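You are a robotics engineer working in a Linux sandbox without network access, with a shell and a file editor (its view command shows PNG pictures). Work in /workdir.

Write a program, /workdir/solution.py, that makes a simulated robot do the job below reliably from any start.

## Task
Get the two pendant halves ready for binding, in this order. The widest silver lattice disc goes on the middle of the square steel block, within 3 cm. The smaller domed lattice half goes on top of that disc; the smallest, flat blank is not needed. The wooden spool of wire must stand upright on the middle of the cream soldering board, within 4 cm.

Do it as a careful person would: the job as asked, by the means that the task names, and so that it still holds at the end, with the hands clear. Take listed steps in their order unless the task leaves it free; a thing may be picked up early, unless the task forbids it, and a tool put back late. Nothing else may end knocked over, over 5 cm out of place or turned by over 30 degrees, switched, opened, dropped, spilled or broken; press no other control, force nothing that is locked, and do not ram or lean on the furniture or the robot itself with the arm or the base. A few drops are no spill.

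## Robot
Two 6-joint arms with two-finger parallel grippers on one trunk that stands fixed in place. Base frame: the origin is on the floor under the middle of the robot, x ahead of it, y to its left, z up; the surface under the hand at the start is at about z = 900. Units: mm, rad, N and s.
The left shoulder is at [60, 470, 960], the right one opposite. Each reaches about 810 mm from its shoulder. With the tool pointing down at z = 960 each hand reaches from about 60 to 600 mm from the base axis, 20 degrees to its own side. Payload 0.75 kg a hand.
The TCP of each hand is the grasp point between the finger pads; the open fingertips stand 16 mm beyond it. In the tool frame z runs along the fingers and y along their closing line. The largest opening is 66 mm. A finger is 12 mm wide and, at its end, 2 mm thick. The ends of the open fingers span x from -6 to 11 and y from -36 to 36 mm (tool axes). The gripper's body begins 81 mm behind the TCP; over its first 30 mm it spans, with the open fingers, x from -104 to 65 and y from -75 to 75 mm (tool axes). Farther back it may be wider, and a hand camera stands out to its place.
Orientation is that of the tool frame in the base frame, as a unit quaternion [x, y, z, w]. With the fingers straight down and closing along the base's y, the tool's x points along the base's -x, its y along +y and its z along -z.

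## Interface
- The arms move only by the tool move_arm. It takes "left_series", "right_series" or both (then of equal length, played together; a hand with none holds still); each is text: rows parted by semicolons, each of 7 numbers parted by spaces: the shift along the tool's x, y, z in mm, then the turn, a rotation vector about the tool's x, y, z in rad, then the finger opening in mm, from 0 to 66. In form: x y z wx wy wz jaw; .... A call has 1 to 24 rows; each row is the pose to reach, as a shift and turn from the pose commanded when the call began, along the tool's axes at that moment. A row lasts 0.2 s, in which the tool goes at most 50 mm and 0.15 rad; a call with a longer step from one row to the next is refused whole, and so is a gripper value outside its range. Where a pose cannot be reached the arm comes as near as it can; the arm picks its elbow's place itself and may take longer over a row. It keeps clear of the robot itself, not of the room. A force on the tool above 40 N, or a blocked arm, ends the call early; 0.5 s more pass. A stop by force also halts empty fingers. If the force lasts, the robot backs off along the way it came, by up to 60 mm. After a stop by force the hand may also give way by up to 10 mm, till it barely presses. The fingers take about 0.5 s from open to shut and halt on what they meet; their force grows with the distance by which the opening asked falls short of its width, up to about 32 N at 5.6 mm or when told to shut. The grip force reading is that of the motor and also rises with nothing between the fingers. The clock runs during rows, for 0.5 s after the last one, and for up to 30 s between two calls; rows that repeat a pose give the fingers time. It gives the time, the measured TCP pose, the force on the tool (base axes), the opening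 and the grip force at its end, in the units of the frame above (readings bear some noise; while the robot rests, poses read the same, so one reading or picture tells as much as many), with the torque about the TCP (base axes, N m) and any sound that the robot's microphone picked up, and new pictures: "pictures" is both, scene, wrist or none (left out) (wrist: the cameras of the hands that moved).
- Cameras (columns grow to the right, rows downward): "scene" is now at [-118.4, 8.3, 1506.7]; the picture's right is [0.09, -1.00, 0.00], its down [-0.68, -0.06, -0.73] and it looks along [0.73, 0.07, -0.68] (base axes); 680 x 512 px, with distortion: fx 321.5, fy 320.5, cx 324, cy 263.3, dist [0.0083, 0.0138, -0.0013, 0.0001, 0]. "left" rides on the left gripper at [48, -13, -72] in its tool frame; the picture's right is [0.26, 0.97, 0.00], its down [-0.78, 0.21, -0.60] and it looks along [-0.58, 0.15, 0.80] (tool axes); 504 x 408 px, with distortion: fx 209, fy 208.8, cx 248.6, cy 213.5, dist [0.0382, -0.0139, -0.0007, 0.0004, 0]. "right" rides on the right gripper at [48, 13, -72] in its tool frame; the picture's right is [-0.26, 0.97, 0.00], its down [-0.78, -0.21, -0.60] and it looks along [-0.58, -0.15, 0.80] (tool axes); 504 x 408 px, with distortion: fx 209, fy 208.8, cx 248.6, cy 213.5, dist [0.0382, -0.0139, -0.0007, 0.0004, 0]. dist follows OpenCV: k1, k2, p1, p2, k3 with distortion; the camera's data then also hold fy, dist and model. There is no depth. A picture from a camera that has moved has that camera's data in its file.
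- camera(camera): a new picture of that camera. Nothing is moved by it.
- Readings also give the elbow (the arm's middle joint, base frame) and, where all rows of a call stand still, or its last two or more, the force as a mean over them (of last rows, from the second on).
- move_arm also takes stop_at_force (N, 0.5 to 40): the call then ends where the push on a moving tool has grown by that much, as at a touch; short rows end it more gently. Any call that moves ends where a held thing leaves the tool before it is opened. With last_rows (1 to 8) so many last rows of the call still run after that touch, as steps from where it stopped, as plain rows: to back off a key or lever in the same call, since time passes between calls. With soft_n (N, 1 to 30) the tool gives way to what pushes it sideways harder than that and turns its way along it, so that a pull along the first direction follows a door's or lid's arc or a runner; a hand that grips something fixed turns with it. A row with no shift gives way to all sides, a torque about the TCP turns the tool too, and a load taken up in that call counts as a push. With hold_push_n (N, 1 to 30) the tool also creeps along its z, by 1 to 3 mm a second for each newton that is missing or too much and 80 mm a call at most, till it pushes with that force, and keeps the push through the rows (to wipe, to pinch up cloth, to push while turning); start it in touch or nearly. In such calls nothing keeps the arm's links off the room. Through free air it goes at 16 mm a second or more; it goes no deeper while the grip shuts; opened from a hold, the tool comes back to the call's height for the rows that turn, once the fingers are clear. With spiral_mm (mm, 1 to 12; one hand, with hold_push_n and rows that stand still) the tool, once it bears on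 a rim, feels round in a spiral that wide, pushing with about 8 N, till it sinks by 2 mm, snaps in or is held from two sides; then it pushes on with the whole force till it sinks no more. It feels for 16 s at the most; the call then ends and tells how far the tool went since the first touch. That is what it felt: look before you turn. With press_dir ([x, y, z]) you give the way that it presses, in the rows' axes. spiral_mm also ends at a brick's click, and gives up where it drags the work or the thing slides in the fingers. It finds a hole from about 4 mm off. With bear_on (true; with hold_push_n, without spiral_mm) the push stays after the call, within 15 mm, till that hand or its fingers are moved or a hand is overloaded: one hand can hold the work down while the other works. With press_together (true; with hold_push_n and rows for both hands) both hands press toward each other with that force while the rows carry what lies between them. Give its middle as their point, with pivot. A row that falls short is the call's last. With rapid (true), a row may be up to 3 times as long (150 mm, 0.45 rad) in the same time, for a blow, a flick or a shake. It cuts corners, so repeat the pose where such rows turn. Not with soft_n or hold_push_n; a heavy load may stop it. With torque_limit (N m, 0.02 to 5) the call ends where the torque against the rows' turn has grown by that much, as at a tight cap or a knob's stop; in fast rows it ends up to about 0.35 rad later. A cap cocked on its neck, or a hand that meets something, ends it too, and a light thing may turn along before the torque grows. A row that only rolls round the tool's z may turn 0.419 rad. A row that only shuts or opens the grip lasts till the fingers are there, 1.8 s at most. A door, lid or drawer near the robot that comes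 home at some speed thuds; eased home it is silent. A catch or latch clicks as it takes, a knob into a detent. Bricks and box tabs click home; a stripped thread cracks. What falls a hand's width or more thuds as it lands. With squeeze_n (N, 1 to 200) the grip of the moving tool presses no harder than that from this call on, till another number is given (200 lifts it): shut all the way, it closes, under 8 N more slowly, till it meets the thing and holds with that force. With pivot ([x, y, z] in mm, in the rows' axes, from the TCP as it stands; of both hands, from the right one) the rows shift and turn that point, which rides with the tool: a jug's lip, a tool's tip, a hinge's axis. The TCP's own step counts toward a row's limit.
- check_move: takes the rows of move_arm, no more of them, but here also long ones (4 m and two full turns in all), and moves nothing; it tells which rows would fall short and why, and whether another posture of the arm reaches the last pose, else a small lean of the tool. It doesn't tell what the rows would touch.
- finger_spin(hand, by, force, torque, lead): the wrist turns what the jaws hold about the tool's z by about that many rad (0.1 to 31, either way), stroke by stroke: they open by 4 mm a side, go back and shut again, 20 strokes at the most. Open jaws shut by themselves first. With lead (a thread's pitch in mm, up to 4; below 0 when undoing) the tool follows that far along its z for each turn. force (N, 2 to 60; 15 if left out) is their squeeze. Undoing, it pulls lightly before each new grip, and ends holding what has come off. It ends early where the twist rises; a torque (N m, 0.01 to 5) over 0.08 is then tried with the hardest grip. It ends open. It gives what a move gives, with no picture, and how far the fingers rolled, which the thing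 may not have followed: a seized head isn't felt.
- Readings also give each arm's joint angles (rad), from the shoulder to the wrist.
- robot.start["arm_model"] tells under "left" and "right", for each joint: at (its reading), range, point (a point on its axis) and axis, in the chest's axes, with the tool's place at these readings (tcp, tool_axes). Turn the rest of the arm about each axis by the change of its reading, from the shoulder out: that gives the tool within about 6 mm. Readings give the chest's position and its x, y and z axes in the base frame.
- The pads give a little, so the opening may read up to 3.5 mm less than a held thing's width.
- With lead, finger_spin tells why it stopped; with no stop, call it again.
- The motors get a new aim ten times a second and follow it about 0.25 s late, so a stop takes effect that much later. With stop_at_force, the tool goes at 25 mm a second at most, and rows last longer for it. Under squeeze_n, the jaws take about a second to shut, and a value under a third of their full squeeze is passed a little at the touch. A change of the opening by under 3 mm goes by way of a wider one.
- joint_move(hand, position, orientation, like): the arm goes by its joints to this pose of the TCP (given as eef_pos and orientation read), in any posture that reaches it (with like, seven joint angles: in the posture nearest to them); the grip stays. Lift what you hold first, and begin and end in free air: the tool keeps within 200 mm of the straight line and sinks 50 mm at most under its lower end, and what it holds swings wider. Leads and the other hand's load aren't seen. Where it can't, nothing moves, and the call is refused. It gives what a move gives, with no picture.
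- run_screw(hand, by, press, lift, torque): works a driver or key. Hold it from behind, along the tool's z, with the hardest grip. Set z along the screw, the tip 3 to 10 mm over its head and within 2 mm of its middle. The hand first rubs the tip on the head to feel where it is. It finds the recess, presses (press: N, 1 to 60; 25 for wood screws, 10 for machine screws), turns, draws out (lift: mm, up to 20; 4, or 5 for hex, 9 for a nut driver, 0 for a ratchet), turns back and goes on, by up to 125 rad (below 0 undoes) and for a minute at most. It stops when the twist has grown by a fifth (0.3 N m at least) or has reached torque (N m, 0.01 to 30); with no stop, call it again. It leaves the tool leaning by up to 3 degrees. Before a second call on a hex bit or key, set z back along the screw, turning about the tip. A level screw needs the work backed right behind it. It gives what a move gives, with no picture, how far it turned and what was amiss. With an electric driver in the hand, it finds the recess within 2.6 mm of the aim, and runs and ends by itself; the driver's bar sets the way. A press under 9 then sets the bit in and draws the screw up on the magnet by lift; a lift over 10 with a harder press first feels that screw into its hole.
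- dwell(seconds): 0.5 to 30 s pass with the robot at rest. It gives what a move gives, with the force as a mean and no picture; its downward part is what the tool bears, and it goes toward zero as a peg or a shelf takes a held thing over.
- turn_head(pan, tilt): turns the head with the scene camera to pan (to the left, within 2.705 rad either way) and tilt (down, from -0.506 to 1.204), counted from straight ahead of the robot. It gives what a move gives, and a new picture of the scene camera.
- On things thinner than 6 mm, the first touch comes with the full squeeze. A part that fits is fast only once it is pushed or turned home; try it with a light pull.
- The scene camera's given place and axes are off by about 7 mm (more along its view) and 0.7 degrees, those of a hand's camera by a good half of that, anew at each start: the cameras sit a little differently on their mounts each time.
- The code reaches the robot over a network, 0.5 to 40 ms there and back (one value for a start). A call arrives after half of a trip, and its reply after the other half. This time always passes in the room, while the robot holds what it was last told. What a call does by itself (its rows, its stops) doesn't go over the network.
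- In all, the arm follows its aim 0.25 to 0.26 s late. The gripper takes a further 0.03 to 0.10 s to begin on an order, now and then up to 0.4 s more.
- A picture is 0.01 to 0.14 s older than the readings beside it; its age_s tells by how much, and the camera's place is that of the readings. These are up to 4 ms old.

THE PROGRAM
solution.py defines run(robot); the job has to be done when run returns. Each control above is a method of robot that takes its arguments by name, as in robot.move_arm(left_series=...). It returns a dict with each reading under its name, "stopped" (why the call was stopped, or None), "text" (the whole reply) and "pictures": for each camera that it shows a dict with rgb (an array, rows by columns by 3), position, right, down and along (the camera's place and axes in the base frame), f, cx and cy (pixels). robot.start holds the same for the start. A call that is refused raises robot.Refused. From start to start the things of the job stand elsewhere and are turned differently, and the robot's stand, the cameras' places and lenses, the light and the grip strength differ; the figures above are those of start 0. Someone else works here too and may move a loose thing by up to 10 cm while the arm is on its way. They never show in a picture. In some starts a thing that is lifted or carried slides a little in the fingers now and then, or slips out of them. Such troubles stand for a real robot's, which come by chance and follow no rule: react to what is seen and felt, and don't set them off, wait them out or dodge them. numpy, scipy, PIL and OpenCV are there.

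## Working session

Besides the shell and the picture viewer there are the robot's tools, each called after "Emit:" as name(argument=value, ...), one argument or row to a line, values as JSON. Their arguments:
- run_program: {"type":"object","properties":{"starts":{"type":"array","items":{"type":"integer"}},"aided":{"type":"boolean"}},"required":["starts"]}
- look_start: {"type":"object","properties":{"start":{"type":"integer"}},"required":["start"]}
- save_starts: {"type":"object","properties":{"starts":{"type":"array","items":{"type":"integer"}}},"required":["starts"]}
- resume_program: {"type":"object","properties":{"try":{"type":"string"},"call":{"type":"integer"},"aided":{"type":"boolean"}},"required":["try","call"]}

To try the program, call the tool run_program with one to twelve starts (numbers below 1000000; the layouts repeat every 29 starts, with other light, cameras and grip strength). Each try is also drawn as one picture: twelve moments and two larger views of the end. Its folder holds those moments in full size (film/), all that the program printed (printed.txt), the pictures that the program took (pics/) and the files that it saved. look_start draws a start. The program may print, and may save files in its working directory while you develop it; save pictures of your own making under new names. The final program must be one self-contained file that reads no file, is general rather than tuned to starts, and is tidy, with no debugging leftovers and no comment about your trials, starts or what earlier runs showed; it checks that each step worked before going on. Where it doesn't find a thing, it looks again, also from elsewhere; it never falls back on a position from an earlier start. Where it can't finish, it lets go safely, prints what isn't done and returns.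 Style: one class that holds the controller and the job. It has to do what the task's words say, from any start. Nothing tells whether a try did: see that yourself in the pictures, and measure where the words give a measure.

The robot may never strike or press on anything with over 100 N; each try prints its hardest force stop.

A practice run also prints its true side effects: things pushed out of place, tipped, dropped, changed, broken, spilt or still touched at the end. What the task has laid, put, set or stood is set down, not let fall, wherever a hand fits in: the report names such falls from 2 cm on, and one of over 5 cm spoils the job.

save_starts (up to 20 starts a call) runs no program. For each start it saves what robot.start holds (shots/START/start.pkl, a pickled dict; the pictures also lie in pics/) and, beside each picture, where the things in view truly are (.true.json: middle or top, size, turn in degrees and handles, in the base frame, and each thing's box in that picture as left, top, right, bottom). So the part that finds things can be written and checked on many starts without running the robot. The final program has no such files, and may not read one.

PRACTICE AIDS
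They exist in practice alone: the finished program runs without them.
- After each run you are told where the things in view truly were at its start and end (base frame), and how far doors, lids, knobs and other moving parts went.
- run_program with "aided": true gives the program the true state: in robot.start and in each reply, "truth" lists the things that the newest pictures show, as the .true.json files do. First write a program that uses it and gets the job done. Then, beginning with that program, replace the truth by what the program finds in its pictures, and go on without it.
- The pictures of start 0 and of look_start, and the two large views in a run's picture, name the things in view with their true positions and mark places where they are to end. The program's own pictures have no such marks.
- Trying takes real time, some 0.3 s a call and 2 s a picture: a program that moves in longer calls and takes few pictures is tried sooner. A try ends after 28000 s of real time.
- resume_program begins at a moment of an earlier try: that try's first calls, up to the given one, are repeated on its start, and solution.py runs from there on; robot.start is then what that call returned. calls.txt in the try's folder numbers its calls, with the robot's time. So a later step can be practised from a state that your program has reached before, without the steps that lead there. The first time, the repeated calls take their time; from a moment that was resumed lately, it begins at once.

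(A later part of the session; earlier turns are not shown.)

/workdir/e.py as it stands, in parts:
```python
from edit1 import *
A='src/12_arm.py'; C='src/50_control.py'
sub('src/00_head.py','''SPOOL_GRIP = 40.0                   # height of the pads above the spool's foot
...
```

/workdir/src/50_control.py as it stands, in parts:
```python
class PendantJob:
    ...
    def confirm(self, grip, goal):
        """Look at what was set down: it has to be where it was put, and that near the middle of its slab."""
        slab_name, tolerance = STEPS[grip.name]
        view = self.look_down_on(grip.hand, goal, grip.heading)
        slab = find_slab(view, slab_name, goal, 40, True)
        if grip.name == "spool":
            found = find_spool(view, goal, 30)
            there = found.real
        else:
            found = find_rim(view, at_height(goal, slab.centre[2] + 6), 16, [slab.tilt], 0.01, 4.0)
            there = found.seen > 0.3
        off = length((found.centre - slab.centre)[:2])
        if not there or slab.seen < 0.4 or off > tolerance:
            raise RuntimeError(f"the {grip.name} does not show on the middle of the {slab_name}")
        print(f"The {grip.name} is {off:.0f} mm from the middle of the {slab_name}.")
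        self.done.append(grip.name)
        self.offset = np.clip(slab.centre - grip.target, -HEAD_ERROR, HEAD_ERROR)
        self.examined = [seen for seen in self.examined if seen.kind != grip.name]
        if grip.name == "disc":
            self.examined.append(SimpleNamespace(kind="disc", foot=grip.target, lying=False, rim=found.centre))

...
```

```bash
cd /workdir && cp src_v23/*.py src/ && python3 - <<'E'
def sub(f,a,b):
    s=open(f).read(); assert s.count(a)==1,(f,a); open(f,'w').write(s.replace(a,b))
f='src/50_control.py'
sub(f,'''        if grip.name == "disc":
            self.examined.append(''','''        self.examined = [seen for seen in self.examined if seen.kind != grip.name]
        if grip.name == "disc":
            self.examined.append(''')
E
bash build.sh; diff solution.py final_v23.py; cp solution.py final_v24.py; rm -rf src_v24; cp -r src src_v24; cat src/15_fingers.py src/18_outline.py src/20_rim.py src/22_slab.py src/24_spool.py src/30_scene.py
```

```text
unused [] long []
missing attrs [] unused methods []
1394d1393
<         self.examined = [seen for seen in self.examined if seen.kind != grip.name]


# -------------------------------------------------------------- fingertips

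def find_fingertip(view, outline):
    """Pixel of a finger's near corner, and the contrast of its outline; view and outline are in the tool frame."""
    corners = project(view, outline)
    inside = corners.mean(0)
    bright = blur(np.log(view.rgb.max(-1) + 25), 0.7)
    shifts = level_grid([0, 0], 30, 0.5, 0)[..., :2]
    edges = []
    for a, b in zip(corners[:-1], corners[1:]):
        normal = np.array([b[1] - a[1], a[0] - b[0]]) / length(b - a)
        normal *= 1.2 * np.sign(normal @ (a - inside))
        jumps = [pick_pixels(bright, shifts + point + normal) - pick_pixels(bright, shifts + point - normal)
                 for point in np.linspace(a, b, 14)[1:-1]]
        edges.append(np.sqrt(np.maximum(jumps, 0)).mean(0))
    score = np.mean(edges, 0) + np.min(edges, 0)
    i, j = np.unravel_index(score.argmax(), score.shape)
    return corners[1] + shifts[i, j], float(np.min(edges, 0)[i, j])


def calibrate_mount(view, gap):
    """Camera pose in the tool frame that puts the fingertips where the picture shows them, or None."""
    outlines = [(FINGER_OUTLINE + [0, gap / 2, 0]) * [1, side, 1] for side in (-1, 1)]
    pixels, contrasts = zip(*(find_fingertip(view, outline) for outline in outlines))
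    corners = [outline[1] for outline in outlines]
    sight = (TIP - view.eye) / length(TIP - view.eye)

    def moved(change):
        return SimpleNamespace(eye=view.eye + change[:3], axes=turn(sight * change[3]) @ view.axes,
                               lens=view.lens, dist=view.dist, contrast=min(contrasts))

    change = least_squares(lambda trial: (project(moved(trial), corners) - pixels).ravel(), np.zeros(4)).x
    if min(contrasts) < 0.3 or length(change[:3]) > 16 or abs(change[3]) > 0.04:
        return None
    return moved(change)


# ---------------------------------------------------------------- outlines

def make_search(view, centre, half, step, margin):
    """A level grid of places, and a probe that averages an image over points around each of them."""
    places = level_grid(centre, half, step, centre[2])
    rows, columns = places.shape[:2]
    margin = step * np.ceil(margin / step + 1)
    levels = {}

    def probe(image, points):
        total = np.zeros((rows, columns), np.float32)
        for x, y, z in points:
            key = id(image), round(z)
            if key not in levels:
                levels[key] = sample(view, image, level_grid(centre, np.add(half, margin), step, centre[2] + key[1]))
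            i, j = round((margin + x) / step), round((margin + y) / step)
            total += levels[key][i:i + rows, j:j + columns]
        return total / len(points)

    return places, probe


def peaks(score, places, count=1, apart=30.0):
    """The best (score, place) pairs, some way apart."""
    score, found = score.copy(), []
    for _ in range(count):
        index = np.unravel_index(score.argmax(), score.shape)
        found.append((float(score[index]), places[index]))
        score[np.linalg.norm(places - places[index], axis=-1) < apart] = -np.inf
    return found


def fit_outline(view, image, shape, pose, spreads, reaches, order, clear):
    """Shift, tilt and turn a shape (points and tangents) onto the steps (order 1) or ridges (order 2) near it.

    The pose is x, y, z, two tilts and the yaw; spreads tell how far each may be from the one given.
    """
    points, tangents = shape
    first = pose = np.array(pose, float)

    def pixels_at(trial, model=points):
        return project(view, trial[:3] + model @ (turn([trial[3], trial[4], 0]) @ turn(UP * trial[5])).T)

    for reach in reaches:
        pixels = pixels_at(pose)
        along = pixels_at(pose, points + tangents) - pixels
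        normals = np.c_[-along[:, 1], along[:, 0]] / (np.linalg.norm(along, axis=1)[:, None] + 1e-9)
        inside = np.all((pixels > reach + 2) & (pixels < np.array(image.shape[1::-1]) - reach - 3), axis=1)
        offsets = np.arange(-reach - 4, reach + 4.01, 0.2)
        profile = pick_pixels(image, pixels[:, None] + normals[:, None] * offsets[None, :, None])
        edge = -ndimage.gaussian_filter(profile, (0.6, 5.0), order=(0, order), mode="nearest")[:, 20:-20]
        found = pixels + normals * offsets[20:-20][edge.argmax(1)][:, None]
        weight = np.clip(edge.max(1) * 5 ** order / clear, 0, 1) * inside

        def misses(trial):
            return np.clip(((pixels_at(trial) - found) * normals).sum(1), -99, 99)

        pose = least_squares(lambda trial: np.r_[misses(trial) * weight, (trial - first) / spreads], pose,
                             loss=forgiving(len(points), reach / 5), x_scale=[1, 1, 1, 0.03, 0.03, 0.03],
                             max_nfev=15).x
    seen = float(np.mean((np.abs(misses(pose)) < 0.3 * reaches[-1]) & (weight > 0.5)))
    return SimpleNamespace(centre=pose[:3], tilt=pose[3:5], yaw=pose[5], seen=seen)


def forgiving(count, scale):
    """A loss that lets the first count residuals be outliers and keeps the others quadratic."""
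    def loss(squares):
        softness = np.where(np.arange(len(squares)) < count, scale ** 2, 1e6)
        ratio = 1 + squares / softness
        return np.array([softness * np.log(ratio), 1 / ratio, np.zeros(len(squares))])
    return loss


def ring(radius, z=0.0, count=96):
    return radius * circle(count) + z * UP, np.cross(UP, circle(count)) / 10


# ---------------------------------------------------------- lattice pieces

def wire_images(view, guess, half):
    """For each ground, the likelier first, two images in which silver wire stands out: to search in and to fit to."""
    ground = float(np.percentile(greyness(sample(view, view.rgb, level_grid(guess, max(half, 25), 3, guess[2]))), 30))
    grey = blur(view.rgb.mean(-1), 0.5)
    contrast = np.abs(grey - cv2.medianBlur(grey.astype(np.uint8), 11))
    images = {"bench": (np.minimum(greyness(blur(view.rgb, 0.6)), 1.0),
                        view.rgb[..., 1:].mean(-1) - (ground if ground < 0.75 else 0.45) * view.rgb[..., 0]),
              "slab": (np.minimum(contrast / 25, 1.0), np.minimum(contrast, 40))}
    return dict(sorted(images.items(), reverse=ground >= 0.75))


def find_rim(view, guess, half, tilts, tilt_spread=0.1, rise=14.0, but=(), upturned=False):
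    """Centre and tilt of the lattice rim that shows best near the guess, and the share of it that is seen."""
    images = wire_images(view, guess, half)
    places, probe = make_search(view, guess, half, 1.0, 28)
    barred = sum(np.linalg.norm((places - place)[..., :2], axis=-1) < 15 for place in but)
    sight = at_height(guess - view.eye, 0)
    hidden = (circle(96) @ sight > 0.2 * length(sight)) & upturned
    fits = []
    for tilt, (ground, (coarse, fine)) in product(tilts, images.items()):
        rim, best = circle(96)[~hidden][::2] @ turn([*tilt, 0]).T, []
        for z in np.arange(-rise, rise + 1, 2.0):
            on, outside, inside = (probe(coarse, (RIM_RADIUS + offset) * rim + z * UP) for offset in (0, 3, -3))
            best += peaks(on - 0.85 * outside - 0.15 * inside - barred, places + z * UP)
        centre = max(best, key=lambda peak: peak[0])[1]
        fit = fit_outline(view, fine, [part[~hidden] for part in ring(RIM_RADIUS)], [*centre, *tilt, 0],
                          [50, 50, 50, tilt_spread, tilt_spread, 1e-3], (4, 3, 2, 2), 2, 2.0)
        if ground == "bench":
            fit.seen *= np.mean(sample(view, grey_image(view), (fit.centre + (RIM_RADIUS + 3) * rim)[None]) < 0.2)
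        fits.append(fit)
        if fit.seen > (0.85 if upturned else 0.7):
            break
    return SimpleNamespace(**vars(max(fits, key=lambda fit: fit.seen)), view=view, images=images)


def bowl_depth(steep, slant):
    """Depth of a lattice below its rim at which two views of it agree best, and how well they do."""
    flat = level_grid([0, 0], 20, 0.4, 0)
    share = (flat ** 2).sum(-1) / RIM_RADIUS ** 2
    tilt = turn([*slant.tilt, 0])
    found = []
    for ground, depth in product(steep.images, np.arange(-14, 10.1, 0.25)):
        surface = (flat - UP * (depth * (1 - share))[..., None]) @ tilt.T
        patterns = []
        for rim in (steep, slant):
            patch = sample(rim.view, rim.images[ground][1], rim.centre + surface)
            detail = blur(patch, 1.2) - blur(patch, 6)
            patterns.append((detail / np.sqrt(blur(detail ** 2, 10) + 1))[share < 0.6])
        found.append((np.nan_to_num(np.corrcoef(*patterns)[0, 1]), depth))
    return max(found)[::-1]


# --------------------------------------------------------- block and board

def grey_image(view):
    """About 0.4 on grey or cream, -0.4 on the red bench and 0 where it is too dark to tell."""
    rgb = blur(view.rgb, 0.6)
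    return np.clip(np.log(greyness(rgb) / 0.68), -0.5, 0.4) * np.clip((rgb.max(-1) - 15) / 30, 0, 1)


def slab_shape(side, skirt, yaw, eye, count):
    """The outline of a slab's top and of the sides, this deep, that face an eye placed so relative to it."""
    points, tangents = [], []
    for outward in circle(4):
        drop = skirt * ((turn(UP * yaw) @ outward) @ eye > side / 2)
        along = np.cross(UP, outward)
        points += [side * (outward / 2 + share * along) - drop * UP for share in np.linspace(-0.44, 0.44, count)]
        tangents += [along] * count
    return np.array(points), np.array(tangents)


def find_slab(view, name, guess, half, near):
    """The middle of a slab's top and its yaw. Only a near view tells its height too.

    The block's sides mirror the bench; the board's merge with its top from afar and are darker from near.
    """
    side, height = SLABS[name]
    skirt = height * (name == "board" and not near)
    image = grey_image(view)
    if near and name == "board":    # it may overhang the grey floor, from which only its brightness tells it
        green = blur(view.rgb[..., 1], 0.6) + 15
        bench = np.median(green[image <= np.percentile(image, 10)])
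        image = (image + np.clip(np.log(green / (1.4 * bench)), -0.4, 0.5)) / 2
    places, probe = make_search(view, guess, half, 2.5, side * 0.75 + 8)
    spreads, reaches = ([20, 20, 8, 0.02, 0.02, 1], (12, 8, 5, 5)) if near else ([50, 50, 50, 1e-3, 1e-3, 1], (4, 3))
    fits = []
    for tilt in 0.17 * TILTS if near else TILTS[:1]:    # a hand leans some degrees otherwise than it reads
        found = []
        for yaw in np.arange(0, np.pi / 2, np.pi / 30):
            frame = turn([*tilt, 0]) @ turn(UP * yaw)
            points, tangents = (part @ frame.T for part in slab_shape(side, skirt, yaw, view.eye - guess, 8))
            outward = np.cross(tangents, UP) * np.resize([4.0, 8.0], len(points))[:, None]
            for rise in np.outer((-12, -8, -4, 0, 4, 8, 12) if near else (-25, 0, 25), UP):
                score = probe(image, points - outward + rise) - probe(image, points + outward + rise)
                found.append((score.max(), *(places.reshape(-1, 3)[score.argmax()] + rise), *tilt, yaw))
        pose = max(found)[1:]
        shape = slab_shape(side, skirt, pose[5], view.eye - pose[:3], 24)
        fits.append(fit_outline(view, image, shape, pose, spreads, reaches, 1, 0.07))
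        if fits[0].seen > 0.62:
            break
    slab = max(fits, key=lambda fit: fit.seen - 0.5 * length(fit.tilt))
    if not near:
        slab.centre = along_sight(view, slab.centre, guess[2])
    slab.side = side
    return slab


# ------------------------------------------------------------------- spool

def log_colours(view):
    """Redness, yellowness and brightness, as logarithms so that a colour cast only offsets them."""
    red, green, blue = np.moveaxis(np.log(blur(view.rgb, 0.6) + 12), -1, 0)
    return red - green, green - blue, (red + green) / 2


def spool_colours(view):
    """The log colours, in which overexposed pixels, whose hue is lost, pass for wood."""
    redness, yellowness, brightness = log_colours(view)
    lost = np.clip((blur(view.rgb[..., :2].min(-1), 0.6) - 205) / 30, 0, 1)
    return redness + lost * (WOOD_HUE.real - redness), yellowness + lost * (WOOD_HUE.imag - yellowness), brightness


def standing_marks(toward):
    """Points, from the foot, at which a standing spool shows a wooden round with a hole, over grey wire."""
    top, across = SPOOL_HEIGHT * UP, np.cross(UP, toward)
    wire = np.array([12 * toward + side * across + z * UP for side in (-8, 0, 8) for z in (14, 24, 34)])
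    return SimpleNamespace(wood=top + 10 * circle(12), around=top + 26 * circle(24), dark=top[None], wire=wire,
                           across=across, axis=UP, middle=top / 2)


def lying_marks(axis):
    """Points, from the ground under its middle, at which a lying spool shows two lit rims with wire between."""
    middle, across, rim = SPOOL_RADIUS * UP, np.cross(UP, axis), (SPOOL_HEIGHT - FLANGE) / 2
    arc = np.array([np.sin(angle) * across + np.cos(angle) * UP for angle in np.linspace(-0.55, 0.55, 6)])
    wood = middle + np.vstack([shift * axis + SPOOL_RADIUS * arc for shift in (-rim, rim)])
    wire = middle + np.vstack([shift * axis + (SPOOL_RADIUS - 3) * arc for shift in (-10, 0, 10)])
    around = middle + np.vstack([np.linspace(-rim * axis, rim * axis, 12) + side * across for side in (-27, 27)])
    return SimpleNamespace(wood=wood, around=around, dark=wire, wire=wire, across=across, axis=axis, middle=middle)


def search_spool(view, guess, half, lying, count=1):
    """The best (score, foot, marks) for the spool; clear ones score over 1.5."""
    redness, yellowness, brightness = spool_colours(view)
    glint = blur(np.abs(brightness - blur(brightness, 5 * view.lens[0, 0] / length(view.eye - guess))), 1.0)
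    places, probe = make_search(view, guess, half, 2.0, 50)
    toward = at_height(view.eye - guess, 0) / length((view.eye - guess)[:2])
    shapes = [lying_marks(axis) for axis in circle(36)[:18]] if lying else [standing_marks(toward)]

    def hue(points):
        return probe(redness, points) + 1j * probe(yellowness, points)

    found = []
    for marks in shapes:
        wood, around, dark, wire = marks.wood, marks.around, marks.dark, marks.wire
        quarters = np.array([hue(part) for part in np.split(wood, 4)])
        face, body = quarters.mean(0), hue(wire)
        unlike = np.sort([np.abs(hue(part) - face) for part in np.split(around, 8)], 0)
        beside = np.minimum(*(probe(glint, wire + side * 34 * marks.across) for side in (-1, 1)))
        signs = [2.2 - np.abs(quarters - WOOD_HUE).max(0) / 0.13,
                 unlike[1:4].mean(0) / 0.1,
                 (face - body).imag / 0.07,
                 2.5 - np.abs(body) / 0.2,
                 (probe(glint, wire) - beside) / 0.09,
                 (probe(brightness, wood) - probe(brightness, dark)) / 0.15]
        score = np.min(signs, 0) + 0.25 * np.minimum(signs, 2.0).mean(0)
        found += [(*peak, marks) for peak in peaks(score, places, count)]
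    best = []
    for option in sorted(found, key=lambda option: -option[0]):
        if all(length(option[1] - other[1]) > 30 for other in best):
            best.append(option)
    return best[:count]


def fit_spool(view, score, foot, marks, lying):
    """The spool's foot, from its flanges' outlines in a near view, and the axis to the end that faces the eye."""
    redness, yellowness, brightness = spool_colours(view)
    face = [sample(view, image, (foot + marks.wood)[None]).mean() for image in (redness, yellowness)]
    wood = -np.minimum(np.hypot(redness - face[0], 2 * np.minimum(yellowness - face[1], 0)), 0.4)
    sight = view.eye - foot - marks.middle
    axis = marks.axis * np.sign(marks.axis @ sight)
    frame = np.array([marks.across, np.cross(axis, marks.across), axis])
    rim, tangents = (part @ frame for part in ring(SPOOL_RADIUS, 0, 64))
    near, end = rim @ sight > 0, axis * SPOOL_HEIGHT / 2
    shape = (marks.middle + np.vstack([rim + end - np.outer(near, FLANGE * axis), rim[near] - end]),
             np.vstack([tangents, tangents[near]]))
    spool = fit_outline(view, wood, shape, [*foot, 0, 0, 0], [20, 20, 20, 0.02, 0.02, 0.2 if lying else 1e-3],
                        (8, 6, 4, 3), 1, 0.02)
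    frame = frame @ turn(UP * spool.yaw).T
    end = sample(view, brightness, spool.centre + marks.middle + level_grid([0, 0], 9, 1.0, SPOOL_HEIGHT / 2) @ frame)
    spool.score, spool.axis, spool.lying = score, frame[2], lying
    spool.hole = end.all() and np.median(end) - blur(end, 1.2)[5:-5, 5:-5].min() > 0.45
    return spool


def find_spool(view, guess, half, lying=False):
    """The best of the spools fitted at several heights, and whether it shows well enough to be real."""
    fits = [fit_spool(view, *search_spool(view, guess + rise * UP, half, lying)[0], lying)
            for rise in (-16, -8, 0, 8, 16)]
    for spool in fits:
        spool.real = spool.score > 1.1 and spool.seen > 0.45 - 0.05 * lying and abs(spool.centre[2] - guess[2]) < 22
    return max(fits, key=credit)


def credit(spool):
    return spool.real, spool.seen


# --------------------------------------------------------------- the scene

def covered(view, things):
    """The pixels in which these things show."""
    mask = np.zeros(view.rgb.shape[:2], np.uint8)
    for x, y, radius, top in (post for thing in things for post in thing.posts):
        corners = np.vstack([ring(radius + 4, z, 12)[0] for z in (BENCH, top)]) + [x, y, 0]
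        cv2.fillConvexPoly(mask, cv2.convexHull(project(view, corners).round().astype(np.int32)), 1)
    return mask > 0


def sectors(probe, image, radius):
    return np.sort([probe(image, part) for part in np.split(radius * circle(24), 8)], 0)


def lattices_on_bench(view, known):
    """The (score, foot) of small grey rounds that lie free on the bench; clear ones score over 1."""
    grey = grey_image(view)
    grey[known] = np.median(sample(view, grey, level_grid(MIDDLE, EXTENT, 10.0, BENCH)))
    places, probe = make_search(view, MIDDLE + 3 * UP, EXTENT, 2.0, 40)
    around = sectors(probe, grey, 27)[4:].mean(0) / 2 + sectors(probe, grey, 39)[4:].mean(0) / 2
    return peaks((sectors(probe, grey, 13)[:4].mean(0) - around) / 0.3, places - 3 * UP, 6)


def lattices_on_slab(view, slab, known):
    """The (score, foot) of small patterned rounds on a slab's plain top; clear ones score over 1."""
    places = level_grid(slab.centre, 0.75 * slab.side, 2.0, slab.centre[2])
    top = ((inset(slab, places) > 9) & (sample(view, np.float32(known), places) == 0)).astype(np.float32)
    brightness = sample(view, log_colours(view)[2], places)
    pattern = np.abs(brightness - blur(brightness * top, 2.5) / (blur(top, 2.5) + 1e-6))
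    round_patch = np.float32(np.linalg.norm(level_grid([0, 0], 20, 2.0, 0), axis=-1) <= 20)
    score = cv2.filter2D(np.minimum(pattern, 0.12) * top, -1, round_patch / round_patch.sum()) / 0.035
    return peaks(score, places, 2, 36.0)


def other_things(scene, wanted):
    """Posts as tall as the picture allows, wherever it shows something that is not bench, known or wanted.

    Only slender shapes can be tall, and those get a wide berth.
    """
    view, known = scene.view, scene.known | covered(scene.view, [wanted])
    redness = blur(log_colours(view)[0], 0.8)
    thing = ((ndimage.grey_closing(blur(redness, 2), 51) - redness > 0.22) & ~known).astype(np.uint8)
    thing = ndimage.grey_opening(thing, 3)
    slender = thing & ~ndimage.maximum_filter(ndimage.minimum_filter(thing, 25), 55)
    feet = level_grid(MIDDLE, np.add(EXTENT, (0, 200)), 10.0, BENCH)
    layers = [sample(view, thing if z < LOW else slender, feet + z * UP) for z in range(5, 180, 10)]
    heights = 10.0 * np.cumprod(layers, 0).sum(0)
    return np.dstack([feet[..., :2], np.where(heights > 2 * LOW, BERTH, 5.0), BENCH + heights])[heights > 0]


def shine(view, foot):
    """How brightly a lattice piece mirrors the lamp: the shallow disc does so least and the flat blank most."""
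    patch = sample(view, view.rgb, level_grid(foot, 11, 2.0, foot[2] + 3))
    return float(np.log(patch.mean() + 1) + 4 * np.log(greyness(patch)).mean())


def spool_candidate(foot, lying, axis, rank):
    """Hand tools look much like a lying spool, so that is never clear from afar."""
    height = 2 * SPOOL_RADIUS if lying else SPOOL_HEIGHT
    posts = np.vstack([round_post(foot + end * lying * axis, SPOOL_RADIUS, height) for end in (-12, 12)])
    return SimpleNamespace(kind=None, foot=foot, lying=lying, axis=axis, posts=posts, rank=rank,
                           clear=rank < -1.5 and not lying)


def changed_places(before, view):
    """The places on the bench that differ most between two pictures from the same viewpoint."""
    change = sum(np.abs(blur(new - old, 1.0)) for new, old in zip(log_colours(view), log_colours(before)))
    places = level_grid(MIDDLE, EXTENT, 2.0, BENCH)
    score = blur(np.minimum(sample(view, change, places + SPOOL_RADIUS * UP), 0.6), 6.0)
    return [place for _, place in peaks(score, places, 5, 40.0)]


def spools_in_scene(view, slabs, changes):
    """What may be the spool. At the places that changed while it was handled, faint matches count too."""
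    searches = [(lying, MIDDLE, EXTENT, 3, 0.0) for lying in (False, True)]
    searches += [(True, place, 24, 1, 1.0) for place in changes]
    spools = []
    for lying, middle, half, count, bonus in searches:
        for score, foot, marks in search_spool(view, middle, half, lying, count):
            for slab in slabs:
                raised = along_sight(view, foot + 2 * marks.middle, slab.centre[2] + 2 * marks.middle[2])
                if inset(slab, raised) > 0:
                    foot = raised - 2 * marks.middle
            if score > 1.0 - 0.7 * bonus:
                spools.append(spool_candidate(foot, lying, marks.axis, -score - bonus))
    return spools


def read_scene(view, changes):
    """What the head's camera shows: the slabs, and what may be the spool or a lattice piece."""
    slabs = {name: find_slab(view, name, MIDDLE + height * UP, EXTENT, False) for name, (_, height) in SLABS.items()}
    for slab in slabs.values():
        slab.posts = slab_posts(slab)
    spools = spools_in_scene(view, slabs.values(), changes)
    behind_spool = covered(view, [spool for spool in spools if spool.clear])
    known = behind_spool | covered(view, slabs.values())
    found = lattices_on_bench(view, known)
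    for slab in slabs.values():
        found += lattices_on_slab(view, slab, behind_spool)
    lattices = [SimpleNamespace(kind=None, foot=foot, lying=False, clear=score > 1,
                                rank=shine(view, foot) + max(length(foot[:2]) - 650, 0) / 150,
                                posts=round_post(foot, RIM_RADIUS + 1, HEIGHTS["dome"]))
                for score, foot in found if score > 0.6]
    known |= covered(view, [lattice for lattice in lattices if lattice.clear])
    return SimpleNamespace(view=view, slabs=slabs, spools=spools, lattices=lattices, known=known)
```

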